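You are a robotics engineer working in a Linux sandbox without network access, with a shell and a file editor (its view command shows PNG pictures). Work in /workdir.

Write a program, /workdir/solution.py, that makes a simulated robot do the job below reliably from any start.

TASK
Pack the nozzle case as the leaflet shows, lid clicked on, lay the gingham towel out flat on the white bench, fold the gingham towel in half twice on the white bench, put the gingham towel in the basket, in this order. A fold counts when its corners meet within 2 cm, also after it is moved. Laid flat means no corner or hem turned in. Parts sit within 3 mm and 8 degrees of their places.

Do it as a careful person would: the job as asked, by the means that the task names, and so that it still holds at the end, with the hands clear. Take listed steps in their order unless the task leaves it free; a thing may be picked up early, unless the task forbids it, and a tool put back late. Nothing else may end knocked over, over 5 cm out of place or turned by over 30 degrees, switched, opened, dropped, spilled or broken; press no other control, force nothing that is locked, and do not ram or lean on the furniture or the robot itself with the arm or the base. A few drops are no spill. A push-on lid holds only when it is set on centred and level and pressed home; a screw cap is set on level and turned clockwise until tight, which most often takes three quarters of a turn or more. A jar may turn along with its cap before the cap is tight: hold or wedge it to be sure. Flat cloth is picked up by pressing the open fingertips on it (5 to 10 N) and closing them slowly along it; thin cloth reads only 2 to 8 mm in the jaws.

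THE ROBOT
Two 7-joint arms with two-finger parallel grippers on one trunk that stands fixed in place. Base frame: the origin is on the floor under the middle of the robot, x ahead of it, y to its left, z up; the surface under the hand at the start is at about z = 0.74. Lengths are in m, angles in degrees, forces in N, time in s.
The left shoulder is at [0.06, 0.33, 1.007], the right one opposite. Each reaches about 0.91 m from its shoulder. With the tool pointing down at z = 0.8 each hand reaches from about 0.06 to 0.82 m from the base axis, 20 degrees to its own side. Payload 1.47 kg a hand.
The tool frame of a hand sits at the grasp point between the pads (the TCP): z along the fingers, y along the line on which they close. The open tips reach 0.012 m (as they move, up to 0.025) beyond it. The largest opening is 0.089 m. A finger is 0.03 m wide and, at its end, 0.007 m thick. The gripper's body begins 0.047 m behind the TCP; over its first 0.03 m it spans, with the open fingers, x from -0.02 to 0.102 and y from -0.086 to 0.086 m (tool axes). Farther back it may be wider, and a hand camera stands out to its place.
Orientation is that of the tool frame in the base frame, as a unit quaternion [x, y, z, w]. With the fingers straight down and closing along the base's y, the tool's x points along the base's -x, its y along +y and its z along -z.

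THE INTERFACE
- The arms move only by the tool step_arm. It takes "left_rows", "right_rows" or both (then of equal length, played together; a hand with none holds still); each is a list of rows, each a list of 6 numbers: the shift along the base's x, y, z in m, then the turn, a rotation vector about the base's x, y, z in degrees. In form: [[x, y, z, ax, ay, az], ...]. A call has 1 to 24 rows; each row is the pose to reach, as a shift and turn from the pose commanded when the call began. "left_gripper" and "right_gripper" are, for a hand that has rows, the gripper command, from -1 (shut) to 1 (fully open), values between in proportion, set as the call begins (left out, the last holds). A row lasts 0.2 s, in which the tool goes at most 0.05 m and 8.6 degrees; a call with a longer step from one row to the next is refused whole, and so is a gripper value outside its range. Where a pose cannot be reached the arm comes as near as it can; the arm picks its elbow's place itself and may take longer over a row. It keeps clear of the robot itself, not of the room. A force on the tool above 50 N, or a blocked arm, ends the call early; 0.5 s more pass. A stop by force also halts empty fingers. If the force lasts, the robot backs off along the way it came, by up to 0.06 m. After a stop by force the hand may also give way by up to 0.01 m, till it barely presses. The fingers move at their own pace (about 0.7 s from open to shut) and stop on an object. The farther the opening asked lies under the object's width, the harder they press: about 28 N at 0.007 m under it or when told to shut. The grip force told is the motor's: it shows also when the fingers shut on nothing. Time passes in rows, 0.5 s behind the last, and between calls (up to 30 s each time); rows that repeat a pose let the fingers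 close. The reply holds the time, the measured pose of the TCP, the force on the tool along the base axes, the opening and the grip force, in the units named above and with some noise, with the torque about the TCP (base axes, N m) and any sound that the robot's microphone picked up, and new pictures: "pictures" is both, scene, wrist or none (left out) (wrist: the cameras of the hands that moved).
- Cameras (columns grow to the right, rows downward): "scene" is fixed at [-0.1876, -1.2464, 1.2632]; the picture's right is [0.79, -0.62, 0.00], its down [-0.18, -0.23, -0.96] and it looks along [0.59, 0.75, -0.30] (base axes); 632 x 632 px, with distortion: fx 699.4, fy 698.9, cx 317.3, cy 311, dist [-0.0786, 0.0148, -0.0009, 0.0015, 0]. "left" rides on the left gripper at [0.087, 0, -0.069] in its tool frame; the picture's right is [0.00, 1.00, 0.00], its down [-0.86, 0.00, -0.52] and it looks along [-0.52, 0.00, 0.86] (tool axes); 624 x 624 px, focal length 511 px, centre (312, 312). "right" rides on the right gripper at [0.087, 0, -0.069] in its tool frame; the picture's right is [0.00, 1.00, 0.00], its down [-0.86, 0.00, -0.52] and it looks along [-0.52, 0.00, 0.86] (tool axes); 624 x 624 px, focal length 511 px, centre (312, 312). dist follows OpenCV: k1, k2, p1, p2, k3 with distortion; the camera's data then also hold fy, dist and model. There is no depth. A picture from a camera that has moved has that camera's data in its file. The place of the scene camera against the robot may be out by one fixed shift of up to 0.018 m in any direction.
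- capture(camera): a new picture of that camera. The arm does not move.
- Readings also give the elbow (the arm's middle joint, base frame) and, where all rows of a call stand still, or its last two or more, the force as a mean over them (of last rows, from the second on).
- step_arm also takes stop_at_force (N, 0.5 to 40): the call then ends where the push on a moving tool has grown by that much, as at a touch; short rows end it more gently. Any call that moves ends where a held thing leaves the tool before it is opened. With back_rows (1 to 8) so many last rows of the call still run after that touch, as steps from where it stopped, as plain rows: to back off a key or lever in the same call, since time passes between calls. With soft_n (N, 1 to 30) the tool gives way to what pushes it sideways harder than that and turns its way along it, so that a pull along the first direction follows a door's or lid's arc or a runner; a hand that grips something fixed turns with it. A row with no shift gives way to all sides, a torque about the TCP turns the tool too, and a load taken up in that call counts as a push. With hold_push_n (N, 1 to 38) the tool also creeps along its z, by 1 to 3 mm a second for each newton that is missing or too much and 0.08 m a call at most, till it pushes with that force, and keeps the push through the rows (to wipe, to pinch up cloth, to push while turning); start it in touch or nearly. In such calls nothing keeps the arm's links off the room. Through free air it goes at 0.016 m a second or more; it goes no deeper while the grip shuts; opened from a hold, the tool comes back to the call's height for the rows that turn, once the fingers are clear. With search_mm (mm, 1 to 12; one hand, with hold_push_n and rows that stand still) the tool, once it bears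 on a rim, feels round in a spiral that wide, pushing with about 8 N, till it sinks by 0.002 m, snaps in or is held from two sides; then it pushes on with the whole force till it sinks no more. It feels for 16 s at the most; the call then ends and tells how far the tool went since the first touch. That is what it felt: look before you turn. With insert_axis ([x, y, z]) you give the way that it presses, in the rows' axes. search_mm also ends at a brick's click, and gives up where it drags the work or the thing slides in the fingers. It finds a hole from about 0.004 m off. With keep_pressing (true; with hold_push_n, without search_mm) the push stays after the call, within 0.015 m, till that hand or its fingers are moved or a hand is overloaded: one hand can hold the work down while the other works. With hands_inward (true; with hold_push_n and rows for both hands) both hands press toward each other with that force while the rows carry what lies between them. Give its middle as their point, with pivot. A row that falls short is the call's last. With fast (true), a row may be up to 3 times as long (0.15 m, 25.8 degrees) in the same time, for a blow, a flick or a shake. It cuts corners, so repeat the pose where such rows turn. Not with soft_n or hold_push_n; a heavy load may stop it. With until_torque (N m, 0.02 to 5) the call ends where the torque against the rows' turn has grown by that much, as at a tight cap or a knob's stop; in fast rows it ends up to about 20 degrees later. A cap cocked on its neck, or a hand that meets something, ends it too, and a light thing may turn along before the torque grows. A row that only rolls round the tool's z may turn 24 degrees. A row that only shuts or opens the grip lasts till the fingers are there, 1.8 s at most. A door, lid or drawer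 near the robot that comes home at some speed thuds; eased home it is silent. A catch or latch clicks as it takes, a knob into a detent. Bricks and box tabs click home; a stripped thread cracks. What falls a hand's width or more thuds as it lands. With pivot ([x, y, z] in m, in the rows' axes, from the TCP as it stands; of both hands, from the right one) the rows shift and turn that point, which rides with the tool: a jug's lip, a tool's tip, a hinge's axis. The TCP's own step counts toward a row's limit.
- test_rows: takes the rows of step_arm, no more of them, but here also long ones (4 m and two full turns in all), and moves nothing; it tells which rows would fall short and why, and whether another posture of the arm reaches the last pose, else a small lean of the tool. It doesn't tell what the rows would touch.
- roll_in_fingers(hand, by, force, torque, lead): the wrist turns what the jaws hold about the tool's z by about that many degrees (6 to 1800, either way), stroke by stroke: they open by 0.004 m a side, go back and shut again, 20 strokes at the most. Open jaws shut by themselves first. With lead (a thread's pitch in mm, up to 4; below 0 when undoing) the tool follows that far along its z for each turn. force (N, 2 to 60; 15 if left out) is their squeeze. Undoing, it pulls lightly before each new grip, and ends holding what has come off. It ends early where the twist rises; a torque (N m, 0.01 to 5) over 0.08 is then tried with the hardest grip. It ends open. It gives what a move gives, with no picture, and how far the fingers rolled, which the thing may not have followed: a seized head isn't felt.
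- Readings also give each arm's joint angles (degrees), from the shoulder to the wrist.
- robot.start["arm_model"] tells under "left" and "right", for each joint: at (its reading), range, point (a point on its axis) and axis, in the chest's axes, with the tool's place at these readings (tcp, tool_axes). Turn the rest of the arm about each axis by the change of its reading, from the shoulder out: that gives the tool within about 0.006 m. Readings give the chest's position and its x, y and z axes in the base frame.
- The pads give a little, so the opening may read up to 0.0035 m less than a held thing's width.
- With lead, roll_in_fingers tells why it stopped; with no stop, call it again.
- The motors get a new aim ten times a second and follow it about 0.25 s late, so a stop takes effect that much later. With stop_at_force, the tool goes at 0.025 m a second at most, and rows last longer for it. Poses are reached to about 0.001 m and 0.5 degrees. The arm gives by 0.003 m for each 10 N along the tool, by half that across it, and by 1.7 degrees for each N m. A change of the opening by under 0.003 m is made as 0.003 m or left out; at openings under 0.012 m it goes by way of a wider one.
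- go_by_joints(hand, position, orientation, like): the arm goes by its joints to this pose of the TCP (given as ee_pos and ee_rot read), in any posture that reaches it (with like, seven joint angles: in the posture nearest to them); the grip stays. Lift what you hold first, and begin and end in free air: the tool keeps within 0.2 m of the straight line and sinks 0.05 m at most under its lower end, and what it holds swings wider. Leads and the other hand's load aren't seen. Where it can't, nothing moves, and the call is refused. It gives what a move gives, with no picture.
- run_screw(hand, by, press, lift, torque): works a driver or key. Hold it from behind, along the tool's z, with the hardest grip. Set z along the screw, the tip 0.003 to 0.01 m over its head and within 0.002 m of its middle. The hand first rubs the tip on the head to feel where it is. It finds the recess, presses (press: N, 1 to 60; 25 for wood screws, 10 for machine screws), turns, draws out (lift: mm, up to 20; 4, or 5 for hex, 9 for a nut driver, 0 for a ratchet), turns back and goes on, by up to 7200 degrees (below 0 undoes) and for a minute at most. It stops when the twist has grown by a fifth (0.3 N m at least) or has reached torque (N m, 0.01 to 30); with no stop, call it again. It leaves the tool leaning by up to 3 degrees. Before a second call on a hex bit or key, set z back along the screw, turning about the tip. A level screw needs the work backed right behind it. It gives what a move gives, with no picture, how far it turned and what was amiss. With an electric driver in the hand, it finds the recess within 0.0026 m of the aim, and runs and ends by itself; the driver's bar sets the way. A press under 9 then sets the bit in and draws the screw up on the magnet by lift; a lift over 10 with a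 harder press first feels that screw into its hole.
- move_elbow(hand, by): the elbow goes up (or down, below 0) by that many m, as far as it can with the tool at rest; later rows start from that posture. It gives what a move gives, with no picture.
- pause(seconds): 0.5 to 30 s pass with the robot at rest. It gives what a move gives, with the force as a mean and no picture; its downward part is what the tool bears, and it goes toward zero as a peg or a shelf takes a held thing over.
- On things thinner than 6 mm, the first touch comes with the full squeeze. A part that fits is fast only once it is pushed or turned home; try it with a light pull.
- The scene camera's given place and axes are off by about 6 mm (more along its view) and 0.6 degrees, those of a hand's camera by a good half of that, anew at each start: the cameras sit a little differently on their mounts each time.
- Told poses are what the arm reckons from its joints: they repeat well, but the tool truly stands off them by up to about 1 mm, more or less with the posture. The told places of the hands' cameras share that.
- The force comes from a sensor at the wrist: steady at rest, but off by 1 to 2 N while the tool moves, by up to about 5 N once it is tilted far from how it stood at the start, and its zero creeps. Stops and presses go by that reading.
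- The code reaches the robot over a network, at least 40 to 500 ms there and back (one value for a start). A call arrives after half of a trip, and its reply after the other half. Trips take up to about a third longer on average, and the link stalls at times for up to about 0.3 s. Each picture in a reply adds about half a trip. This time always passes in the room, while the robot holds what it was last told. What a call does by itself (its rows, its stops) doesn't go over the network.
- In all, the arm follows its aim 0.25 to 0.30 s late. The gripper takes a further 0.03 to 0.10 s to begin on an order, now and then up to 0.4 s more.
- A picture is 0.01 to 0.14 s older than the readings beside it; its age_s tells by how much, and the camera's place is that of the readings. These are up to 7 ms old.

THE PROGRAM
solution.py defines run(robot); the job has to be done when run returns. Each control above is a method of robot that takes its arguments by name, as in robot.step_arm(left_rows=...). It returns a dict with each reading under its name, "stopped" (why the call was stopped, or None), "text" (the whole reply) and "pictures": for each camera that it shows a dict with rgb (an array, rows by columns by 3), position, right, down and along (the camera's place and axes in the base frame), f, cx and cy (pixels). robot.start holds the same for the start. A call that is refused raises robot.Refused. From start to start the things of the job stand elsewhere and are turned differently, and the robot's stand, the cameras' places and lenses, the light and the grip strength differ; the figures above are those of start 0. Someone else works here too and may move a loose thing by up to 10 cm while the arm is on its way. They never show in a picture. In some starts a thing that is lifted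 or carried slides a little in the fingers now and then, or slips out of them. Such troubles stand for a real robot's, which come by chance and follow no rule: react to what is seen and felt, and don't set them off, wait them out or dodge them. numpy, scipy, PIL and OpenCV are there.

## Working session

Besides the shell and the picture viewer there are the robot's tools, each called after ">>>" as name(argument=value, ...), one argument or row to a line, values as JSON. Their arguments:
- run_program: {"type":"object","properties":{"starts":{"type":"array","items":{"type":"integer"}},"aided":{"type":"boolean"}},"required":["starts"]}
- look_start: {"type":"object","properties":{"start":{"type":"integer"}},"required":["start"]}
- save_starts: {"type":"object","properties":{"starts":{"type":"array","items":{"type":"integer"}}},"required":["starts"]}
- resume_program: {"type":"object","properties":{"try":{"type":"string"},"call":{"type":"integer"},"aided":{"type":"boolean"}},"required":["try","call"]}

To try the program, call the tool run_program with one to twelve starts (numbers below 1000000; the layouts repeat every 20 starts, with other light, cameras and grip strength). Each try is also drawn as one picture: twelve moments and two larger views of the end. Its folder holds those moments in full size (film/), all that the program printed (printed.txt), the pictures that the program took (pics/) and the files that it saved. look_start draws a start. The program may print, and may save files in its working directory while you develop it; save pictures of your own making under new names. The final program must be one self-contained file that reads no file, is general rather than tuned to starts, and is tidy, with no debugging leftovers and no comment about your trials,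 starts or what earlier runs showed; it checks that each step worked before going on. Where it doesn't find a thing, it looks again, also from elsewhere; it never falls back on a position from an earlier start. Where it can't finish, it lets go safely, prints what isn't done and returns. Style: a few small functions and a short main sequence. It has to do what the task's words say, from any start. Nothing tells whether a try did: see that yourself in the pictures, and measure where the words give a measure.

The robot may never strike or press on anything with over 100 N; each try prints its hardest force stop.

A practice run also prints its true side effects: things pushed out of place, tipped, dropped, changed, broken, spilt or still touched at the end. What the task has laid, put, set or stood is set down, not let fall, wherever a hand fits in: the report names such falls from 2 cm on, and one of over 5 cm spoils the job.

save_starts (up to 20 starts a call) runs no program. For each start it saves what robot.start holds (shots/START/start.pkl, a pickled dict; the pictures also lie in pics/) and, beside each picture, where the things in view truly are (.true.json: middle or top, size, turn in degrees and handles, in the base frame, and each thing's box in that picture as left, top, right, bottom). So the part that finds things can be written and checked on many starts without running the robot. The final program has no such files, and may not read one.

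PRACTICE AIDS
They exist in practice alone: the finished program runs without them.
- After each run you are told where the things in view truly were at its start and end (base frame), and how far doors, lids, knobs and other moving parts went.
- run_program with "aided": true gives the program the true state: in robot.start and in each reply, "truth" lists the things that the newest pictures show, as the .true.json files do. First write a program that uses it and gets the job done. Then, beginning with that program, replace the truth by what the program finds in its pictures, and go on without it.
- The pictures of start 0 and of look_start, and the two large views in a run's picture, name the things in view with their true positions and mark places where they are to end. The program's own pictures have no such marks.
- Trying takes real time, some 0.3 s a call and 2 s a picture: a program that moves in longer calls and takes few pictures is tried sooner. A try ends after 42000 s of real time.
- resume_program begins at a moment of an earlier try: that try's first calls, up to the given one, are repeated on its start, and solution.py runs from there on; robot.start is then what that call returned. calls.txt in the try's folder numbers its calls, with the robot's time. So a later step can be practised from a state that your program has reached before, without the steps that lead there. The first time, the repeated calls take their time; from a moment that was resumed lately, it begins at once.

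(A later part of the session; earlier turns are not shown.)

```bash
cd /workdir; cat src/e_towel.py; cat m_c5.py; cat build.py; cat devhook.py
```

```text
# ---------------------------------------------------------------- handling cloth; a grip holds each hand's fingertip pose

FINGER, CLOTH = 0.0245, BENCH + 0.005
OUTER = {"left": 1, "right": -1}
NEAR, FAR = 1, -1
AHEAD, ASIDE = np.eye(2)
TIP = {"left": (-0.001, -0.013), "right": (0.003, 0.008)}


def by_tips(hand, p, lift=0.0):
    """The pose of the TCP that puts the fingertips at a pose, or that much short of it."""
    tips = p[:3] - rotation(p).apply([0, 0, lift])
    q = leaned(hand, np.r_[tips - rotation(p).apply([0, 0, FINGER]), p[3:]])
    return np.r_[tips - rotation(q).apply([0, 0, FINGER]), q[3:]]


def leaning(grip, lean, way):
    """The grip with the wrists leaned ahead of the fingertips along a way."""
    return {hand: np.r_[p[:4], lean * unit(heading(-way) - p[3])] for hand, p in grip.items()}


def reach(arms, grip, lifts, **options):
    return arms.move({hand: [by_tips(hand, p, lift) for lift in lifts] for hand, p in grip.items()}, **options)


def middle_of(grip):
    return np.mean(list(grip.values()), 0)[:2]


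def carry(arms, grip, stops, **options):
    """Moves the hands as one through stops: x, y and z of their middle, and its turn. Returns the new grip."""
    middle = np.mean(list(grip.values()), 0)[:3]
    way = np.array([np.r_[middle, 0], *stops])
    way = np.vstack([np.linspace(a, b, int(abs(b[3] - a[3]) / 14) + 2)[1:] for a, b in zip(way, way[1:])])
    turns = Rotation.from_euler("z", way[:, 3:], degrees=True)
    paths = {hand: np.c_[way[:, :3] + turns.apply(p[:3] - middle), way[:, 3] + p[3], np.tile(p[4:], (len(way), 1))]
             for hand, p in grip.items()}
    arms.move({hand: [by_tips(hand, p) for p in path] for hand, path in paths.items()}, **options)
    return {hand: path[-1] for hand, path in paths.items()}


def overview(arms, bench):
    """The left hand's view of the whole free space, with the right hand out of its way."""
    arms.move({"left": overhead("left", (bench.front + 0.11, bench.middle), 1.3),
               "right": pose((max(bench.front + 0.12, 0.4), bench.middle - 0.46), 0.92)}, width=WIDE)
    arms.raise_elbow()
    return arms.look("left")


def find_bench(arms):
    bench = Bench(0.3, 0.05, 0.25)
    for _ in range(4):
        guess, bench = bench, free_bench(overview(arms, bench))
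        if bench is None:
            bench = look_around(arms, np.add(guess[:2], [0.2, 0]), 0.5, free_bench, "towel", "left")[0]
        if np.abs(np.subtract(guess, bench)[:2]).max() < 0.03:
            break
    return bench


def hover(arms, grip, width, shift_of):
    """Brings the open hands over their spots and corrects these by a close look."""
    reach(arms, grip, [0.08], width=width)
    arms.hold(grip, pictures="wrist")
    for hand, p in grip.items():
        shift = shift_of(hand, arms.view(hand))
        if shift is None:
            raise Setback("the towel is not where it was seen")
        p[:2] += shift


def touch_down(arms, grip, **options):
    reach(arms, grip, [0.047], **options)
    reach(arms, grip, [0], step=0.005, stop_at_force=4)
    if max(arms.at(hand)[2] for hand in grip) > CLOTH + FINGER + 0.02:
        raise Setback("something is in the way")


def pinch(arms, grip, width, least, push=6):
    """Presses the open fingertips on the cloth and slowly draws it up between them."""
    touch_down(arms, grip)
    arms.hold(grip, rows=3, hold_push_n=push)
    for step in [*np.arange(width - 0.012, 0.0115, -0.012), 0]:
        arms.hold(grip, rows=1 if step else 2, hold_push_n=push, width=step)
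    if min(arms.opening(hand) for hand in grip) < least:
        raise Setback("missed the towel")


def release(arms, grip, width=0.028):
    arms.hold(grip, width=width)
    reach(arms, grip, [0.07])


def put_down(arms, bench):
    """Draws whatever cloth is still held down onto the bench, lets go and lifts both hands clear."""
    holding = [hand for hand in BOTH if 0.0005 < arms.opening(hand) < 0.015 and arms.at(hand)[2] > BENCH + 0.06]
    if len(holding) == 1:
        (hand,), (other,) = holding, set(BOTH) - set(holding)
        arms.move({other: pose((max(bench.front + 0.12, 0.4), bench.middle + 0.42 * OUTER[other]), 1.0)}, width=0.04)
        way = [(0.24, 0.0, 1.3), (0.24, -0.17, 1.26), (0.12, 0.16, 0.85), (0.1, 0.19, 0.78)]
        arms.move({hand: [pose((bench.front + x, bench.middle + y * OUTER[hand]), z) for x, y, z in way]}, step=0.04)
    elif holding:
        lay(arms, {hand: arms.at(hand) for hand in BOTH}, 0.285, np.array([bench.front + 0.07, bench.middle]), -AHEAD)
    arms.hold(BOTH, width=0.04)
    arms.move({hand: np.r_[arms.at(hand)[:2], max(arms.at(hand)[2], 0.87), arms.at(hand)[3:]] for hand in BOTH})


def stretch(arms, grip):
    """Moves the hands apart till the edge between them is just taut."""
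    def pull():
        arms.hold(BOTH, rows=3)
        return (arms.last["right_contact_force"][1] - arms.last["left_contact_force"][1]) / 2

    def spaced(gap):
        return {hand: np.r_[p[0], middle_of(grip)[1] + OUTER[hand] * gap / 2, p[2:]] for hand, p in grip.items()}
    slack = pull()
    reach(arms, spaced(0.48), [0], step=0.01, stop_at_force=3)
    gap = arms.at("left")[1] - arms.at("right")[1]
    while pull() - slack > 1.2 and gap > 0.2:
        gap -= 0.008
        reach(arms, spaced(gap), [0])
    return spaced(gap)


def lay(arms, grip, length, end, way, turn=0.0, drag=0.02, height=0.007):
    """Lands the foot of the hanging cloth and draws it out flat along a way, the hands ending at end."""
    grip = carry(arms, grip, [(*end - (length + drag + 0.05) * way, BENCH + length + 0.03, turn)], step=0.04, rest=2)
    stops = [(length + drag - 0.02, length - 0.015), (0.04, height + 0.018), (0, height)]
    return carry(arms, grip, [(*end - back * way, BENCH + up, 0) for back, up in stops], step=0.04)


# ---------------------------------------------------------------- spreading and folding the towel

def hem(shape, side):
    """The near or far hem: its corner for each hand, and its turn."""
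    left, right = shape.corners[[0, 1] if side == NEAR else [3, 2]]
    return {"left": left, "right": right}, heading(left - right) - 90


def inside(bench, shape, side, across, along):
    """A grip that closes across the hem, inside both of its corners and clear of what stands beside them."""
    corners, turn = hem(shape, side)
    grip = {}
    for hand, corner in corners.items():
        inset = max(along, OUTER[hand] * (corner[1] - bench.middle) - bench.half + 0.018)
        spot = corner + side * across * unit(turn) - OUTER[hand] * inset * unit(turn + 90)
        grip[hand] = pose(spot, CLOTH, 180 - 90 * OUTER[hand] + turn)
    return grip


def flaw(shape, side):
    """How much is turned in along the near or far hem."""
    first = 0 if side == NEAR else 2
    return max(shape.blunt[first:first + 2].max(), (TOWEL[0] - shape.sides[first]) / 3)


def spread(arms, bench, shape, side, flip):
    """Hangs the towel from the corners of a hem and lays it down, turned over or not; returns where that hem ends."""
    corners, turn = hem(shape, side)
    grip, heaped = inside(bench, shape, side, 0.01, 0.01), shape.area < 0.6
    if heaped:
        grip, turn = {hand: pose(corner + TIP[hand], CLOTH) for hand, corner in corners.items()}, 0
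    hover(arms, grip, 0.04, lambda hand, view: corner_shift(view, corners[hand], turn + OUTER[hand] * (90 + 45 * side)))
    pinch(arms, grip, 0.04, 0.001)
    gap = np.linalg.norm(grip["left"][:2] - grip["right"][:2]) - 0.02
    high = {hand: pose((bench.front + 0.22, bench.middle + OUTER[hand] * gap / 2), 1.075, p[3] - turn, -15 * heaped)
            for hand, p in grip.items()}
    arms.move({hand: [by_tips(hand, grip[hand], 0.05), by_tips(hand, high[hand])] for hand in BOTH})
    grip = stretch(arms, high)
    bunched = (0.45 - grip["left"][1] + grip["right"][1]) * np.sign(arms.opening("right") - arms.opening("left"))
    way = side if flip else -side
    end = (bench.front + (0.335 if way > 0 else 0.055), bench.middle + np.clip(0.42 * bunched, -0.033, 0.033))
    release(arms, lay(arms, grip, 0.285, np.array(end), way * AHEAD))
    return -way


def iron(arms, bench, shape, side):
    """Strokes the corners of a hem outwards, just over the cloth, and presses them flat."""
    ends = inside(bench, shape, side, 0.0, 0.009)
    touch_down(arms, inside(bench, shape, side, 0.06, 0.03), width=0)
    reach(arms, ends, [-0.001], step=0.015)
    arms.hold(BOTH, rows=V['iron'] if side == FAR else 4, hold_push_n=8)
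    reach(arms, ends, [0.07])


def lift_middle(arms, view, shape, layers, hands):
    """Lifts the towel along its middle with a far and a near hand, so that its halves hang together."""
    near, far = middle_line(shape)
    turn, length = heading(far - near), TOWEL[layers - 1] / 2 - 0.022
    spots = far - 0.03 * unit(turn), near + (0.03, 0.018)[layers - 1] * unit(turn)
    grip = {hand: pose(spot, CLOTH, 180 + turn) for hand, spot in zip(hands, spots)}
    reach(arms, {hand: p + [0, 0.12 * OUTER[hand], 0, 0, 0, 0] for hand, p in grip.items()}, [0.13], width=0.052)
    hover(arms, grip, 0.052, lambda hand, close: weave_shift(close, view, grip[hand][:2]))
    pinch(arms, grip, 0.052, 0.001, 8)
    here = middle_of(grip)
    return carry(arms, grip, [(*here, CLOTH + 0.02, 0), (*here, BENCH + length + 0.035, -turn)], step=0.035), length


def stand_aside(arms, grip):
    reach(arms, {hand: p * [1, 1, 1, 1, 0, 0] + [0, 0.1 * OUTER[hand], 0, 0, 0, 0] for hand, p in grip.items()}, [0.12])


def fold_once(arms, bench, view, shape, side):
    grip, length = lift_middle(arms, view, shape, 1, BOTH[::side])
    end = np.array([np.clip(0.36, bench.front + 0.06, bench.front + 0.08),
                    np.clip(0.03 + 0.04 * side, bench.middle - 0.07, bench.middle + 0.07)])
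    grip = carry(arms, grip, [(bench.front + 0.22, end[1], BENCH + length + 0.035, 90 * side)], step=0.035)
    grip = lay(arms, grip, length, end, -AHEAD, drag=0.05)
    release(arms, grip)
    stand_aside(arms, grip)


def fold_again(arms, bench, view, shape):
    grip, length = lift_middle(arms, view, shape, 2, BOTH)
    end, lean = np.array([bench.front + 0.19, bench.middle + 0.02]), V['lean']
    grip = lay(arms, leaning(grip, lean, ASIDE), length, end, ASIDE, drag=0.05, height=0.01 + lean / 10000)
    release(arms, grip, 0.022)
    stand_aside(arms, grip)
    return end


def take_crease(arms, spot):
    lean, low = V['relean'], V['low']
    def grip_at(width):
        height = max(low, (width / 2 + 0.007) * np.sin(np.radians(lean)) + 0.003)
        return leaning({"left": pose(spot + [0, 0.003], BENCH + height)}, lean, ASIDE)
    reach(arms, grip_at(0.046), [0.08, 0.03], width=0.046)
    reach(arms, grip_at(0.046), [0], step=0.005, stop_at_force=4)
    for width in (0.03, 0.015, 0):
        reach(arms, grip_at(width), [0], width=width, rest=1)
    return grip_at(0)


def to_basket(arms, grip, basket):
    """Draws the folded towel by its crease over the basket's rim."""
    way, lift = unit(basket[2] + 90), BENCH + V['lift']
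    grip = carry(arms, leaning(grip, 0, ASIDE), [(*middle_of(grip), BENCH + 0.02, 0), (*basket[:2] - 0.23 * way, BENCH + 0.03, basket[2])], step=0.025)
    grip = carry(arms, grip, [(*basket[:2] - 0.15 * way, lift, 0), (*basket[:2] - 0.11 * way, lift, 0)], step=0.02)
    grip = carry(arms, grip, [(*basket[:2] - 0.04 * way, lift, 0)], step=0.02)
    grip = carry(arms, grip, [(*basket[:2] + 0.045 * way, BENCH + 0.035, 0), (*basket[:2] + 0.055 * way, BENCH + 0.015, 0)], step=0.02)
    arms.hold(LEFT, width=0.028)
    grip = carry(arms, leaning(grip, -8, way), [(*basket[:2] + 0.055 * way, BENCH + 0.024, 0), (*basket[:2] + 0.08 * way, BENCH + 0.016, 0)], step=0.008)
    arms.hold(LEFT, rows=5, hold_push_n=8)
    reach(arms, grip, [0.1])


trace('free_bench','find_basket','weave_shift','corner_shift')
def state(arms,bench,tag):
    view=overview(arms,bench); s=towel_shape(view)
    log('STATE',tag,np.round(s.sides*1000).astype(int).tolist(),np.round(s.blunt*1000).astype(int).tolist(),'%.3f'%s.area); return view,s
def after(name,tag):
    f=globals()[name]
    def g(arms,*a,**k):
        r=f(arms,*a,**k)
        if name=='stretch': log('GAP %.0f'%((r['left'][1]-r['right'][1])*1000))
        if STAGE[0]: scene(arms,tag+STAGE[0])
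        return r
    globals()[name]=g
STAGE=['']; after('pinch','pinched'); after('lay','laid'); after('stretch','')
_carry=carry
def carry(arms,grip,stops,**o):
    r=_carry(arms,grip,stops,**o)
    if STAGE[0] and (o.get('rest') or STAGE[0]=='3'): scene(arms,'hang'+STAGE[0])
    return r
def is_flat(s): return max(flaw(s,NEAR),flaw(s,FAR))<0.014 and s.sides[[1,3]].min()>0.295 and s.area>0.97
def flatten(arms,bench):
    held,ready,smoothed,tag=FAR,False,False,'start'
    for k in range(6):
        view,s=state(arms,bench,tag)
        if smoothed and is_flat(s): return view,s,held
        try:
            if ready and s.area>0.95:
                ready,smoothed,tag=False,True,'wiped'; iron(arms,bench,s,-held); iron(arms,bench,s,held)
            else:
                flip=s.area<0.6 or flaw(s,-held)>max(0.02,flaw(s,held)); side=NEAR if s.area<0.6 else held if flip else -held
                tag=f'spread{"nf"[int(flip)]}{side}'; ready,smoothed=False,False
                held=spread(arms,bench,s,side,flip); ready=not flip
        except Setback as e:
            log('MISS',e); put_down(arms,bench); tag='spreadmiss'
    raise Setback('not flat')
ORDER=[806,807,818,813,814,812,816,804,810,802,805,800]
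v=ORDER.index(START) if START in ORDER else 0
V=dict(zip(['lean','relean','low','lift'],[(0,0,.007,.10),(25,0,.006,.07),(40,40,.008,.10),(25,25,.007,.12),(0,25,.007,.07),(40,0,.005,.10),
   (0,0,.007,.13),(25,0,.006,.10),(40,40,.008,.07),(25,25,.007,.08),(0,0,.005,.08),(40,25,.006,.12)][v]),iron=[4,24][v%2],side=1 if START in(814,806,800) else -1)
def retry(arms,bench,f,tag):
    for k in range(3):
        view,s=state(arms,bench,tag)
        try: return f(view,s)
        except Setback as e:
            log('MISS',e); tag='again'
            if 'missed' not in str(e): raise
            arms.hold(BOTH,rows=3,width=0.045); arms.rise(BOTH,0.08); stand_aside(arms,{h:arms.at(h)-[0,0,0.1,0,0,0] for h in BOTH})
    raise Setback('pinch')
def body(arms):
    log('VAR',V)
    bench=find_bench(arms); log('BENCH',bench); f,m,_=bench
    view,s,held=flatten(arms,bench)
    STAGE[0]='1'; retry(arms,bench,lambda view,s: fold_once(arms,bench,view,s,V['side']),'flat')
    STAGE[0]='2'; spot=retry(arms,bench,lambda view,s: fold_again(arms,bench,view,s),'fold1')
    view,s=state(arms,bench,'fold2')
    B=look_around(arms,(f+0.17,m+0.39),0.52,find_basket,'basket','left')[0]
    arms.move({'left':pose(spot+[0.04,0],0.84,180,0)}); arms.look('left')
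    STAGE[0]='3'; g=take_crease(arms,spot); log('   w0.000 hold_push  o%.1f'%(arms.opening('left')*1000)); scene(arms,'pinched3'); to_basket(arms,g,B)
    arms.move({'left':overhead('left',B[:2]-[0.03,0],1.15)},width=WIDE); arms.look('left'); log('STATE basket')
def run(robot):
    arms=Arms(robot); log(arms.mount)
    try: body(arms); print('done',arms.last['time_s'])
    except Setback as e:
        log('SETBACK',e); print('setback',str(e)[:80]); scene(arms,'setback')
import sys,glob
# usage: build.py [dev_main.py]  -> solution.py
src=''.join(open(f).read() for f in sorted(glob.glob('/workdir/src/[a-y]_*.py')))
if len(sys.argv)>1:
    src+=(open('/workdir/src/z_main.py').read() if glob.glob('/workdir/src/z_main.py') else '')+'\n'+open('/workdir/devhook.py').read()+'\n'+open(sys.argv[1]).read()
else: src+=open('/workdir/src/z_main.py').read()
open('/workdir/solution.py','w').write(src); compile(src,'solution.py','exec'); print(len(src.split('\n')),'lines')
import pickle, os, time, builtins
np.set_printoptions(precision=4, suppress=True, linewidth=200)
START=int(os.getcwd().split('start')[-1].split('_')[0]) if 'start' in os.getcwd() else -1
T0=time.time(); _log=open('log.txt','a'); _n=[0]; TRUTH={}
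def log(*a):
    _log.write(' '.join(str(x) for x in a)+'\n'); _log.flush()
def short(x):
    if isinstance(x,(Arms,View)): return ''
    if hasattr(x,'_fields') and hasattr(x,'name'): return x.name
    if isinstance(x,(tuple,list)): return '('+' '.join(short(y) for y in x)+')'
    if isinstance(x,dict): return '{'+' '.join(k[0]+':'+short(y) for k,y in x.items())+'}'
    if isinstance(x,np.ndarray) and x.size>16: return 'arr'
    if isinstance(x,float): return '%.4f'%x
    if callable(x): return ''
    return str(x).replace('\n','')
def trace(*names):
    for name in names:
        def wrapf(f,name=name):
            def g(*a,**k):
                try: r=f(*a,**k)
                except Exception as e: log('  !',name,short(a),'RAISED',repr(e)[:200]); raise
                log('  >',name,short(a)[:150],'=',short(r)[:300]); return r
            return g
        globals()[name]=wrapf(globals()[name])
_look=Arms.look
def save(self,cam,p,tag):
    _n[0]+=1; name=f'{_n[0]:03d}_{cam}_{tag}'; q=dict(p); rgb=q.pop('rgb'); cv2.imwrite(name+'.png',rgb[...,::-1])
    q['last']={k:x for k,x in self.last.items() if k not in('pictures','truth','text','arm_model')}; q['mount']=self.mount.get(cam); return name,q
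def look(self,hand):
    import sys
    v=_look(self,hand); fr=sys._getframe(1)
    name,q=save(self,hand,self.last['pictures'][hand],fr.f_code.co_name.replace('<','').replace('>','')); q['truth']=self.last.get('truth'); pickle.dump(q,open(name+'.pkl','wb'))
    log('LOOK',name,'t=',self.last['time_s'],'real=%.0f'%(time.time()-T0),'mountq %.2f'%self.mount[hand][1]); logtruth(q['truth'])
    return v
Arms.look=look
def scene(self,tag):
    r=self.robot.capture(camera='scene'); name,q=save(self,'scene',r['pictures']['scene'],tag); q['truth']=r.get('truth'); pickle.dump(q,open(name+'.pkl','wb')); log('SCENE',name); logtruth(q['truth'])
def logtruth(T):
    for t in T or []:
        if t['name']=='gingham towel':
            s=str(t['own_corners'])+' top %s open %s'%(t['top_z'],t['lies_open'])
            if TRUTH.get('towel')!=s: TRUTH['towel']=s; log('     TRUE towel',s)
        elif 'nozzle' in t['name'] and 'leaflet' not in t['name']:
            key=(t['name'],)+tuple(np.round(np.array(t['centre'])/0.004).astype(int))
            if key not in TRUTH: TRUTH[key]=1; log('     TRUE',t['name'],t['centre'],t['yaw'],'tilt',t['tilt'],t['foot_top_z'])
_play=Arms.play
def play(self,rows,width=None,**o):
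    try: return _play(self,rows,width,**o)
    finally:
        l=self.last
        if 'pictures' not in o: log('   ',l['time_s'],*[f"{h[0]}{np.round(self.at(h),4).tolist()[:3]}y{self.at(h)[3]:.0f} F{l[h+'_contact_force']} o{l[h+'_opening']*1000:.1f} e{np.round(l[h+'_elbow'],2).tolist()}" for h in rows],'' if width is None else 'w%.3f'%width,o or '',('STOP '+l['stopped'][:110]) if l['stopped'] else '',*[x for x in l['text'].split('\n') if x.startswith('heard') or 'leant' in x])
Arms.play=play
```

```bash
cd /workdir; cat src/c_case.py src/d_see.py
```

```text
# ---------------------------------------------------------------- seeing the case, its lid and the nozzles

TRAY, PLATE, CARRY = 0.744, 0.756, 0.85
Box = namedtuple("Box", "name size height tints contrast")
CASE = Box("nozzle case", np.array([0.057, 0.158]), 0.006, (0.33, 0.26), 0.45)
LID = Box("lid", np.array([0.056, 0.157]), 0.051, (0.06, 0.1, 0.14), 0.13)
Nozzle = namedtuple("Nozzle", "name height tip grip width row")
LARGE = Nozzle("large nozzle", 0.0325, 0.0063, 0.034, 0.0212, 0.0115)
SMALL = Nozzle("small nozzle", 0.0302, 0.0026, 0.032, 0.015, -0.014)
PEGS = [(kind, along) for kind in (LARGE, SMALL) for along in np.arange(1.5, -2, -1) * 0.0372]


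def tealness(view):
    red, green, blue = cv2.GaussianBlur(view.rgb, (0, 0), 0.8).transpose(2, 0, 1) + 12
    teal = np.log((green + blue) / (2 * red))
    return teal - np.percentile(teal[view.grey > np.median(view.grey)], 30)


def box_sides(view, teal, box, places, full, foot=TRAY):
    """How clearly each side of a box shows (0 to 1), for each of its places (x, y, heading)."""
    normal = np.array([[1, 0], [-1, 0], [0, 1], [0, -1]])[:, None]
    rim = (normal + np.abs(normal[..., ::-1]) * np.linspace(-0.85, 0.85, 10)[:, None]) * box.size / 2
    axes = np.stack([unit(places[:, 2]), unit(places[:, 2] + 90)], 1)[:, None]
    rim, normal = places[:, None, None, :2] + rim @ axes, normal @ axes
    z = foot + box.height * (((view.position[:2] - rim) * normal).sum(-1) < 0)
    seen, drop = view.sees(at_height(rim, z), 4), 0
    for d in (0.0005, 0.0015, 0.004):
        inner, outer = (view.sample(teal, at_height(rim + s * d * normal, z)) for s in (-1, 1))
        drop += np.clip((inner - outer) / full, -1, 1) / 3
    return (drop * seen).sum(-1) / np.maximum(seen.sum(-1), 5)


def fit_box(view, box, guess, span=0.012, full=None):
    """The place of a box near a guess, or None unless a long side and an end show clearly."""
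    teal, full = tealness(view), full or box.contrast
    place, _ = search(lambda p: box_sides(view, teal, box, p, full).sum(1), guess, np.array([span, span, 6]), steps=9)
    sides = box_sides(view, teal, box, place[None], full)[0]
    return place if min(sides[:2].max(), sides[2:].max()) > 0.45 else None


def find_box(view, box):
    """The place of the case (strong teal) or of the lid (pale teal); None if it is not seen."""
    teal = cv2.GaussianBlur(tealness(view), (0, 0), 1.5)
    if box is LID:
        teal *= 1 - cv2.dilate(cv2.erode(np.uint8(teal > 0.33), np.ones((7, 7))), np.ones((15, 15)))
    for tint in box.tints:
        _, blobs, stats, _ = cv2.connectedComponentsWithStats(np.uint8(teal > tint))
        for blob in np.flatnonzero(stats[1:, cv2.CC_STAT_AREA] > 600) + 1:
            spots = view.on_plane(np.argwhere(blobs == blob)[:, ::-1], TRAY + box.height / 2)
            centre, size, angle = cv2.minAreaRect(np.float32(spots))
            if np.all(np.abs(np.log(np.sort(size) / box.size)) < 0.35 + 5 * box.height):
                place = fit_box(view, box, np.r_[centre, wrap(angle + 90 * (size[0] > size[1]), period=180)])
                if place is not None:
                    return place


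def tip_score(view, kind, feet):
    """How much the picture looks like an upright nozzle on each foot: a dark hole in a crisp, lone ring."""
    light = np.log(view.grey + 10)
    detail = np.minimum(np.abs(light - cv2.GaussianBlur(light, (0, 0), 2)) / 0.12, 1)
    around = at_height(unit(np.arange(0, 360, 22.5)), 0.0)

    def ring(image, radius):
        return view.sample(image, feet[:, None] + around * radius + [0, 0, kind.height])
    wall = np.maximum(ring(light, kind.tip), ring(light, kind.tip + 0.002))
    dark = np.sort(np.clip((wall - ring(light, 0.4 * kind.tip).mean(1, keepdims=True)) / 0.35, -1, 1))[:, :6]
    crisp = ring(detail, kind.tip) + 0.5 * ring(detail, 0.7 * kind.tip) - ring(detail, kind.tip + 0.003)
    return dark.mean(1) + crisp.mean(1) - 0.3 * ring(light, kind.tip + 0.003).std(1)


def fit_nozzle(view, kind, guess, span, foot=TRAY):
    return search(lambda xy: tip_score(view, kind, at_height(xy, foot)), guess, span, int(span / 0.0005) | 5, 2)


def loose_nozzle(view, kind, case, not_at):
    """The clearest nozzle of a kind that stands beside the case, or None."""
    spots = view.on_plane(np.mgrid[24:600:2, 24:600:2].reshape(2, -1).T, TRAY + kind.height)
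    local = (spots - case[:2]) @ unit(case[2] + np.array([0, 90])).T
    free = np.any(np.abs(local) > CASE.size / 2 + 0.01, 1)
    for spot in not_at:
        free &= np.linalg.norm(spots - spot, axis=1) > 0.008
    scores = tip_score(view, kind, at_height(spots[free], TRAY))
    return spots[free][np.argmax(scores)] if scores.max() > 1.3 else None


def peg_at(case, kind, along):
    return case[:2] + kind.row * unit(case[2]) + along * unit(case[2] + 90)


def empty_pegs(view, case):
    return [(kind, along) for kind, along in PEGS
            if fit_nozzle(view, kind, peg_at(case, kind, along), 0.002, PLATE)[1] < 1.55]


# ---------------------------------------------------------------- packing the case

def look_around(arms, near, height, finder, what, hand="right"):
    """Looks down at a point, then from around it, till the finder sees what it is after."""
    for shift in [(0, 0), (-0.08, 0.1), (-0.08, -0.1), (0.08, -0.1), (0.08, 0.1)]:
        try:
            arms.move({hand: overhead(hand, np.add(near[:2], shift), BENCH + height)})
        except Setback:
            continue
        view = arms.look(hand)
        found = finder(view)
        if found is not None:
            return found, view
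    raise Setback(f"cannot see the {what}")


def survey_case(arms, near):
    """Finds the case again and looks at it from straight above."""
    for _ in range(3):
        aim = near[:2] - [0.06, 0]
        near, view = look_around(arms, aim, 0.33, lambda v: find_box(v, CASE), CASE.name)
        if np.linalg.norm(view.position[:2] - near[:2]) < 0.09:
            break
    return near, view


def pick_nozzle(arms, kind, spot, yaw):
    """Takes the nozzle seen at a spot; returns where it stood, or None if it is not there."""
    for _ in range(3):
        arms.move({"right": pose(spot, 0.835, yaw)}, width=kind.width + 0.013)
        spot, score = fit_nozzle(arms.look("right"), kind, spot, 0.012)
        if score < 1.5:
            return None
        if np.linalg.norm(spot - arms.at("right")[:2]) < 0.004:
            break
    arms.move({"right": pose(spot, 0.808, yaw)})
    if not arms.move({"right": pose(spot, TRAY + kind.grip, yaw)}, step=0.005, stop_at_force=5):
        arms.hold(RIGHT, width=0)
    taken = abs(arms.opening("right") - kind.width) < 0.003
    if not taken:
        arms.hold(RIGHT, width=kind.width + 0.013)
    arms.move({"right": pose(spot, CARRY, yaw)})
    return spot if taken else None


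def held_foot(arms, view, kind):
    """Where the held nozzle's foot is, from the TCP; the cone reads thinner as it slides down."""
    if arms.opening("right") < kind.width - 0.008:
        raise Setback(f"the {kind.name} slipped out")
    here, slides = arms.at("right"), np.linspace(-0.014, 0.014, 57)
    feet = at_height(slides[:, None] * unit(here[3]), 2.4 * (arms.opening("right") - kind.width) - kind.grip)
    tips, around = here[:3] + feet[:, None] + [0, 0, kind.height], at_height(unit(np.arange(0, 360, 11.25)), 0.0)
    inner, ring, outer = (view.sample(np.log(view.grey + 10), tips + around * (kind.tip + r)) for r in (-6e-4, 0, 6e-4))
    best = np.argmax(np.minimum(np.abs(inner - ring) + np.abs(outer - ring), 0.5).mean(1))
    return feet[best] * ([1, 1, 1] if abs(slides[best]) > 0.0035 else [0, 0, 1])


def set_nozzle(arms, xy, z, foot):
    """Lowers the held nozzle till it touches; tells how far above z its foot stopped."""
    yaw = arms.at("right")[3]
    arms.move({"right": pose(xy - foot[:2], z + 0.025 - foot[2], yaw)})
    arms.move({"right": pose(xy - foot[:2], z - 0.007 - foot[2], yaw)}, step=0.005, stop_at_force=3)
    return arms.at("right")[2] + foot[2] - z


def let_go(arms, hands, by=0.008, height=0.06):
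    arms.hold(hands, width=max(arms.opening(hand) for hand in hands) + by)
    arms.rise(hands, height)


def seat_nozzle(arms, kind, along, case, origin):
    """Carries the held nozzle to its peg; one that does not go on is put back where it stood."""
    for _ in range(4):
        arms.move({"right": pose(peg_at(case, kind, along), CARRY, case[2] + 180)})
        view = arms.look("right")
        foot, seen = held_foot(arms, view, kind), fit_box(view, CASE, case)
        case = survey_case(arms, case)[0] if seen is None else seen
        if seen is not None and np.linalg.norm(peg_at(case, kind, along) - arms.at("right")[:2]) < 0.005:
            if set_nozzle(arms, peg_at(case, kind, along), PLATE, foot) < 0.011:
                return let_go(arms, RIGHT)
            arms.rise(RIGHT, 0.03)
    arms.move({"right": pose(origin, CARRY, case[2] + 180)})
    set_nozzle(arms, origin, TRAY, held_foot(arms, arms.look("right"), kind))
    let_go(arms, RIGHT)


def pack_nozzles(arms):
    """Fills the pegs in the leaflet's order, large nozzles first; returns the place of the case."""
    case, _ = look_around(arms, (0.5, -0.33), 0.5, lambda v: find_box(v, CASE), CASE.name)
    not_at = []
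    for _ in range(16):
        arms.move({"right": overhead("right", case[:2] - [0.06, 0], BENCH + 0.33)}, width=WIDE)
        case, view = survey_case(arms, case)
        empty = empty_pegs(view, case)
        if not empty:
            return case
        kind, along = empty[0]
        spot = loose_nozzle(view, kind, case, not_at)
        if spot is None:
            spot, _ = look_around(arms, case[:2] - 0.12 * unit(case[2]), 0.28,
                                  lambda v: loose_nozzle(v, kind, case, not_at), kind.name)
        origin = pick_nozzle(arms, kind, spot, case[2] + 180)
        if origin is None:
            not_at = not_at[-3:] + [spot]
        else:
            not_at = []
            seat_nozzle(arms, kind, along, case, origin)
    raise Setback("the nozzles do not all sit on their pegs")


def pick_lid(arms, lid, foot):
    """Takes the lid across its width, a little off its middle so that the camera sees its end."""
    yaw = wrap(lid[2] + 90, 150, 180)
    grip = lid[:2] - 0.005 * unit(yaw)
    arms.move({"right": [pose(grip, 0.85, yaw), pose(grip, foot + 0.08, yaw)]}, width=0.076)
    if not arms.move({"right": pose(grip, foot + 0.046, yaw)}, step=0.005, stop_at_force=5):
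        arms.hold(RIGHT, width=0)
    taken = abs(arms.opening("right") - LID.size[0]) < 0.005
    if not taken:
        arms.hold(RIGHT, width=0.076)
    arms.move({"right": pose(grip, 0.86, yaw)})
    return taken


def align_lid(arms, case):
    """The pose that brings the held lid straight over the case."""
    for _ in range(3):
        yaw = wrap(case[2] + 90, 150, 180)
        arms.move({"right": pose(case[:2] - 0.035 * unit(yaw), 0.86, yaw)})
        view, here = arms.look("right"), arms.at("right")
        if arms.opening("right") < LID.size[0] - 0.01:
            raise Setback("the lid slipped out")
        seen = fit_box(view, CASE, case, full=0.12)
        if seen is not None:
            slides = np.linspace(-0.007, 0.025, 129)
            places = at_height(here[:2] + slides[:, None] * unit(here[3]), here[3] - 90)
            end = box_sides(view, tealness(view), LID, places, 0.25, here[2] - 0.047)[:, 3]
            yaw = wrap(seen[2] + 90, yaw, 180)
            return pose(seen[:2] - (slides[np.argmax(end)] + 0.0015) * unit(yaw), 0.86, yaw), seen
        arms.move({"right": pose(here[:2], 0.95, yaw)})
        case = survey_case(arms, case)[0]
    raise Setback("lost sight of the case")


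def press_lid(arms, case):
    """Presses the middle of the lid with shut fingertips; tells whether it is home."""
    yaw = arms.at("right")[3]
    arms.move({"right": pose(case[:2], 0.85, yaw)})
    arms.move({"right": pose(case[:2], 0.84, yaw)}, width=0, rest=3)
    arms.move({"right": pose(case[:2], 0.815, yaw)}, step=0.005, stop_at_force=4)
    arms.hold(RIGHT, rows=10, hold_push_n=36)
    arms.hold(RIGHT, rows=5, hold_push_n=6)
    top = arms.at("right")[2] - 0.0245
    arms.move({"right": pose(case[:2], 0.87, yaw)})
    return top < TRAY + CASE.height + LID.height + 0.002


def close_lid(arms, case):
    lid, foot = look_around(arms, case[:2] + 0.04 * unit(case[2]), 0.33, lambda v: find_box(v, LID), LID.name)[0], TRAY
    for _ in range(5):
        arms.move({"right": pose(lid[:2], 0.88, wrap(lid[2] + 90, 150, 180))}, width=WIDE)
        seen = fit_box(arms.look("right"), LID, lid) if foot == TRAY else lid
        if seen is None or not pick_lid(arms, seen, foot):
            lid = look_around(arms, lid, 0.33, lambda v: find_box(v, LID), LID.name)[0]
            continue
        over, case = align_lid(arms, case)
        arms.move({"right": [over, over - [0, 0, 0.045, 0, 0, 0]]}, step=0.025)
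        arms.move({"right": over - [0, 0, 0.075, 0, 0, 0]}, step=0.003, stop_at_force=4)
        arms.hold(RIGHT, rows=4, hold_push_n=12)
        arms.hold(RIGHT, rows=2, hold_push_n=3)
        let_go(arms, RIGHT, by=0.015)
        if press_lid(arms, case):
            return
        lid, foot = case, PLATE
    raise Setback("the lid does not click on")


# ---------------------------------------------------------------- seeing the bench, the towel and the basket

TOWEL = np.array([0.473, 0.312])
BASKET, RIM = np.array([0.231, 0.306]), 0.785
Bench = namedtuple("Bench", "front middle half")


def disc(mm):
    return cv2.getStructuringElement(cv2.MORPH_ELLIPSE, (2 * mm + 1, 2 * mm + 1))


class Plan:
    """A view redrawn from straight above, one pixel a millimetre, with x down the rows."""

    def __init__(self, view, centre=None, half=(300, 330), z=BENCH + 0.002):
        self.origin = (view.position[:2] + [0.04, 0] if centre is None else centre) - np.array(half) / 1000
        points = at_height(self.origin + np.mgrid[:2 * half[0] + 1, :2 * half[1] + 1].transpose(1, 2, 0) / 1000, z)
        white = np.median(view.rgb[view.grey > np.percentile(view.grey, 85)], 0)
        rgb = cv2.remap(view.rgb / white, np.float32(view.project(points)), None, cv2.INTER_LINEAR, borderValue=(0.7,) * 3)
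        red, green, blue = np.log(cv2.GaussianBlur(rgb, (0, 0), 1) + 0.06).transpose(2, 0, 1)
        self.grey, self.brown = (red + green + blue) / 3, green - blue
        self.pink = np.minimum(red - green, (red + 2 * blue) / 3 - green + 0.03)

    def towel(self):
        red = cv2.dilate(cv2.erode(np.uint8(self.pink > 0.26), disc(1)), disc(22))
        return cv2.morphologyEx(red * (self.pink > 0.075), cv2.MORPH_CLOSE, disc(14))

    def outline(self, mask):
        """The outline of the largest patch of a mask, in the base frame; None if there is none to speak of."""
        outlines = cv2.findContours(np.uint8(mask), cv2.RETR_EXTERNAL, cv2.CHAIN_APPROX_NONE)[0]
        outlines = [outline for outline in outlines if cv2.contourArea(outline) > 0.01 * mask.size]
        return self.origin + max(outlines, key=cv2.contourArea)[:, 0, ::-1] / 1000 if outlines else None


def free_bench(view):
    """The bench's front edge, and the middle and half the width of the free space around the towel, or None."""
    plan = Plan(view)
    towel = plan.towel()
    if plan.outline(towel) is None:
        return None
    middle = int(np.nonzero(towel)[1].mean())
    profile = np.median(np.exp(plan.grey[:, max(middle - 120, 0):middle + 120]), 1)
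    front = np.argmax(profile[6:350] - profile[:344]) + 3
    grey = cv2.GaussianBlur(plan.grey, (0, 0), 1)
    edges = (np.abs(2 * grey - np.roll(grey, 4, 1) - np.roll(grey, -4, 1)) > 0.12) > cv2.dilate(towel, disc(25))
    taken = np.r_[0, np.flatnonzero(edges[front + 40:front + 340].sum(0) > 8), len(grey.T)]
    right, left = plan.origin[1] + np.array([taken[taken <= middle].max(), taken[taken > middle].min()]) / 1000
    return Bench(plan.origin[0] + front / 1000, (left + right) / 2, (left - right) / 2)


def find_basket(view):
    """The middle of the basket and the heading of its length; None unless all of it is seen."""
    plan = Plan(view, z=RIM)
    outline = plan.outline(cv2.morphologyEx(np.uint8(plan.brown > 0.2), cv2.MORPH_OPEN, disc(2)))
    if outline is not None:
        centre, size, angle = cv2.minAreaRect(np.float32(outline))
        if np.all(np.abs(np.sort(size) - BASKET) < 0.015):
            return np.r_[centre, wrap(angle + 90 * (size[0] < size[1]), period=180)]


Shape = namedtuple("Shape", "outline corners sides blunt area")


def towel_shape(view, z=BENCH + 0.002):
    """The towel's corners (near left, near right, far right, far left), the sides after them and how blunt they are."""
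    plan = Plan(view, z=z)
    outline = plan.outline(plan.towel())
    if outline is None:
        return None
    outwards = wrap(cv2.minAreaRect(np.float32(outline))[2], period=90) + np.array([135, 225, 315, 45])
    corners = outline[np.argmax(outline @ unit(outwards).T, 0)]
    blunt = []
    for corner, outward in zip(corners, outwards):
        around = outline[np.linalg.norm(outline - corner, axis=1) < 0.06] - corner
        blunt.append((around @ unit(outward + np.array([-45, 45])).T).max(0).sum() / np.sqrt(2))
    sides = np.linalg.norm(np.roll(corners, -1, 0) - corners, axis=1)
    return Shape(outline, corners, sides, np.array(blunt), cv2.contourArea(np.float32(outline)) / TOWEL.prod())


def middle_line(shape):
    """The near and far ends of the line half way between the towel's left and right sides."""
    near, far = shape.corners[:2].mean(0), shape.corners[2:].mean(0)
    axes, length = unit(heading(far - near) + np.array([0, 90])), np.linalg.norm(far - near)
    local = (shape.outline - near) @ axes.T
    local = local[np.abs(local[:, 0] / length - 0.5) < 0.4]
    line = np.mean([np.polyfit(*local[local[:, 1] * side > 0].T, 1) for side in (-1, 1)], 0)
    return [near + np.array([along, np.polyval(line, along)]) @ axes for along in (0, length)]


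def corner_shift(close, corner, outward):
    """How far a corner of the towel lies off its expected place in a close view; None if it is not there."""
    plan = Plan(close, corner, (60, 60))
    outline = plan.outline(plan.towel())
    if outline is not None:
        out = (outline - corner) @ unit(outward) - np.maximum(np.linalg.norm(outline - corner, axis=1) - 0.03, 0) / 2
        shift = outline[out > out.max() - 0.0015].mean(0) - corner
        return shift if np.linalg.norm(shift) < 0.025 else None


def weave_shift(close, far, spot):
    """How far the checks at a spot of a far view lie off it in a close view; None unless the two agree."""
    fit = cv2.matchTemplate(Plan(close, spot, (41, 41)).pink, Plan(far, spot, (30, 30)).pink, cv2.TM_CCOEFF_NORMED)
    return (np.array(np.unravel_index(fit.argmax(), fit.shape)) - 11) / 1000 if fit.max() > 0.7 else None
```

```bash
cd /workdir; cat runs/019_start805/log.txt | cut -c1-220 | grep -n -E "STATE|SCENE|TRUE towel|LOOK|BENCH|VAR" | head -100; cat sumf2.py; ls runs/019_start805; nproc; free -g
```

```text
2:VAR {'lean': 0, 'relean': 0, 'low': 0.005, 'lift': 0.08, 'iron': 4, 'side': -1}
4:LOOK 001_left_overview t= 9.0 real=23 mountq 0.88
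15:     TRUE towel [[0.491, -0.003, 0.741], [0.573, -0.15, 0.745], [0.424, -0.132, 0.741], [0.467, 0.143, 0.761]] top 0.811 open 0.21
18:LOOK 002_left_overview t= 11.0 real=29 mountq 0.88
20:BENCH Bench(front=np.float64(0.2973984332952294), middle=np.float64(0.005423344172572758), half=np.float64(0.2875))
22:LOOK 003_left_overview t= 13.0 real=35 mountq 0.88
23:STATE start [281, 160, 316, 30] [12, 12, 7, 15] 0.213
45:LOOK 004_left_overview t= 51.1 real=329 mountq 0.88
46:     TRUE towel [[0.369, 0.252, 0.741], [0.403, -0.218, 0.742], [0.708, -0.176, 0.743], [0.681, 0.239, 0.756]] top 0.769 open 0.93
47:STATE spreadf1 [469, 306, 422, 316] [5, 8, 9, 6] 0.936
69:LOOK 005_left_overview t= 87.5 real=555 mountq 0.88
70:     TRUE towel [[0.329, 0.24, 0.741], [0.329, -0.233, 0.741], [0.637, -0.235, 0.741], [0.636, 0.233, 0.756]] top 0.756 open 0.98
71:STATE spreadn1 [472, 304, 472, 310] [6, 5, 7, 2] 1.000
83:LOOK 006_left_overview t= 112.8 real=666 mountq 0.88
84:     TRUE towel [[0.349, 0.26, 0.741], [0.328, -0.217, 0.741], [0.64, -0.234, 0.741], [0.662, 0.238, 0.753]] top 0.753 open 1.0
85:STATE wiped [477, 307, 476, 317] [2, 4, 6, 2] 1.009
87:LOOK 007_left_overview t= 114.7 real=674 mountq 0.88
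88:STATE flat [475, 308, 475, 319] [2, 3, 5, 2] 1.009
100:SCENE 008_scene_pinched1
101:     TRUE towel [[0.343, 0.234, 0.741], [0.332, -0.195, 0.741], [0.646, -0.209, 0.741], [0.659, 0.218, 0.753]] top 0.755 open 0.91
105:SCENE 009_scene_hang1
106:     TRUE towel [[0.675, 0.152, 0.758], [0.669, 0.151, 0.76], [0.646, -0.156, 0.763], [0.683, -0.157, 0.763]] top 0.998 open 0.05
108:SCENE 010_scene_laid1
109:     TRUE towel [[0.584, 0.157, 0.742], [0.576, 0.155, 0.741], [0.574, -0.16, 0.746], [0.582, -0.158, 0.754]] top 0.762 open 0.49
114:LOOK 011_left_overview t= 154.3 real=1013 mountq 0.88
115:     TRUE towel [[0.584, 0.157, 0.742], [0.576, 0.155, 0.741], [0.574, -0.16, 0.746], [0.582, -0.158, 0.754]] top 0.755 open 0.51
116:STATE fold1 [314, 239, 317, 237] [1, 4, 2, 4] 0.509
128:SCENE 012_scene_pinched2
129:     TRUE towel [[0.591, 0.136, 0.742], [0.584, 0.135, 0.741], [0.578, -0.142, 0.746], [0.584, -0.14, 0.755]] top 0.761 open 0.45
132:SCENE 013_scene_hang2
133:     TRUE towel [[0.619, -0.214, 0.774], [0.608, -0.21, 0.765], [0.607, -0.229, 0.766], [0.614, -0.24, 0.774]] top 0.924 open 0.08
135:SCENE 014_scene_laid2
136:     TRUE towel [[0.621, -0.089, 0.741], [0.608, -0.112, 0.741], [0.607, -0.117, 0.747], [0.611, -0.115, 0.757]] top 0.768 open 0.25
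141:LOOK 015_left_overview t= 190.4 real=1347 mountq 0.88
142:     TRUE towel [[0.621, -0.091, 0.741], [0.607, -0.114, 0.741], [0.606, -0.12, 0.747], [0.609, -0.118, 0.757]] top 0.77 open 0.27
143:STATE fold2 [155, 238, 158, 242] [2, 4, 5, 3] 0.257
145:LOOK 016_left_look_around t= 195.5 real=1364 mountq 0.88
148:LOOK 017_left_body t= 201.0 real=1382 mountq 0.97
155:SCENE 018_scene_pinched3
156:     TRUE towel [[0.621, -0.089, 0.741], [0.606, -0.112, 0.741], [0.605, -0.117, 0.748], [0.605, -0.11, 0.757]] top 0.77 open 0.25
158:SCENE 019_scene_hang3
159:     TRUE towel [[0.633, 0.074, 0.741], [0.619, 0.051, 0.741], [0.617, 0.048, 0.748], [0.613, 0.059, 0.758]] top 0.784 open 0.25
161:SCENE 020_scene_hang3
162:     TRUE towel [[0.633, 0.23, 0.741], [0.621, 0.206, 0.741], [0.62, 0.202, 0.748], [0.616, 0.213, 0.757]] top 0.837 open 0.19
164:SCENE 021_scene_hang3
165:     TRUE towel [[0.628, 0.293, 0.742], [0.619, 0.269, 0.741], [0.618, 0.261, 0.747], [0.616, 0.266, 0.76]] top 0.839 open 0.2
167:SCENE 022_scene_hang3
168:     TRUE towel [[0.623, 0.341, 0.747], [0.613, 0.328, 0.746], [0.612, 0.327, 0.754], [0.612, 0.342, 0.762]] top 0.775 open 0.25
171:SCENE 023_scene_hang3
172:     TRUE towel [[0.623, 0.342, 0.747], [0.613, 0.328, 0.746], [0.612, 0.328, 0.754], [0.612, 0.343, 0.763]] top 0.775 open 0.27
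176:LOOK 024_left_body t= 227.5 real=1692 mountq 0.97
177:STATE basket
import sys,re,ast,glob,numpy as np
def fmt(v): return '('+' '.join('%d'%round(x) for x in v)+')'
def mx(C,n): return max(np.linalg.norm((p-q)[:n]) for p in C for q in C)
for d in sorted(glob.glob(f'runs/{sys.argv[1]}_*')):
    L=open(d+'/log.txt').read().split('\n'); C=None; out=[]; tag=None; on=False; last=''
    def show(tag):
        if C is None: return
        if '1' in tag: out.append(f'{tag}{fmt(C[0]-C[1])}{fmt(C[3]-C[2])}')
        else: out.append(f'\n    {tag} '+''.join(fmt(c) for c in C-np.r_[C.mean(0)[:2],740])+f' {mx(C,2):.0f}/{mx(C,3):.0f} z{top:.0f}')
    for i,l in enumerate(L):
        m=re.search(r'TRUE towel (\[\[.*\]\]) top (\S+)',l)
        if m: C,top=np.array(ast.literal_eval(m[1]))*1000,(float(m[2])-.74)*1000
        if tag and 'TRUE' not in l: show(tag); tag=None
        if l.startswith('VAR'): out.append(' '.join(re.findall(r': ([^,}]+)',l)))
        if l.startswith('SCENE'):
            t=l.split('_')[-1]
            if 'pinched' in t: on=True; out.append(last)
            if on and t in sys.argv[2:]: tag=t
        elif l.startswith('STATE') and on: show(l.split()[1])
        elif 'w0.000' in l and 'hold_push' in l and '> ' not in l: last='s'+'/'.join(re.findall(r' o(\d\S+)',l))
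        elif l.startswith(('SETBACK','MISS')) and on: out.append(l[:50])
    if on: print(d[-3:],*out)
001_left_overview.pkl
001_left_overview.png
002_left_overview.pkl
002_left_overview.png
003_left_overview.pkl
003_left_overview.png
004_left_overview.pkl
004_left_overview.png
005_left_overview.pkl
005_left_overview.png
006_left_overview.pkl
006_left_overview.png
007_left_overview.pkl
007_left_overview.png
008_scene_pinched1.pkl
008_scene_pinched1.png
009_scene_hang1.pkl
009_scene_hang1.png
010_scene_laid1.pkl
010_scene_laid1.png
011_left_overview.pkl
011_left_overview.png
012_scene_pinched2.pkl
012_scene_pinched2.png
013_scene_hang2.pkl
013_scene_hang2.png
014_scene_laid2.pkl
014_scene_laid2.png
015_left_overview.pkl
015_left_overview.png
016_left_look_around.pkl
016_left_look_around.png
017_left_body.pkl
017_left_body.png
018_scene_pinched3.pkl
018_scene_pinched3.png
019_scene_hang3.pkl
019_scene_hang3.png
020_scene_hang3.pkl
020_scene_hang3.png
021_scene_hang3.pkl
021_scene_hang3.png
022_scene_hang3.pkl
022_scene_hang3.png
023_scene_hang3.pkl
023_scene_hang3.png
024_left_body.pkl
024_left_body.png
calls.txt
film
film.png
log.txt
pics
printed.txt
solution.py
2
               total        used        free      shared  buff/cache   available
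Mem:               3           0           3           0           0           3
Swap:              0           0           0
```

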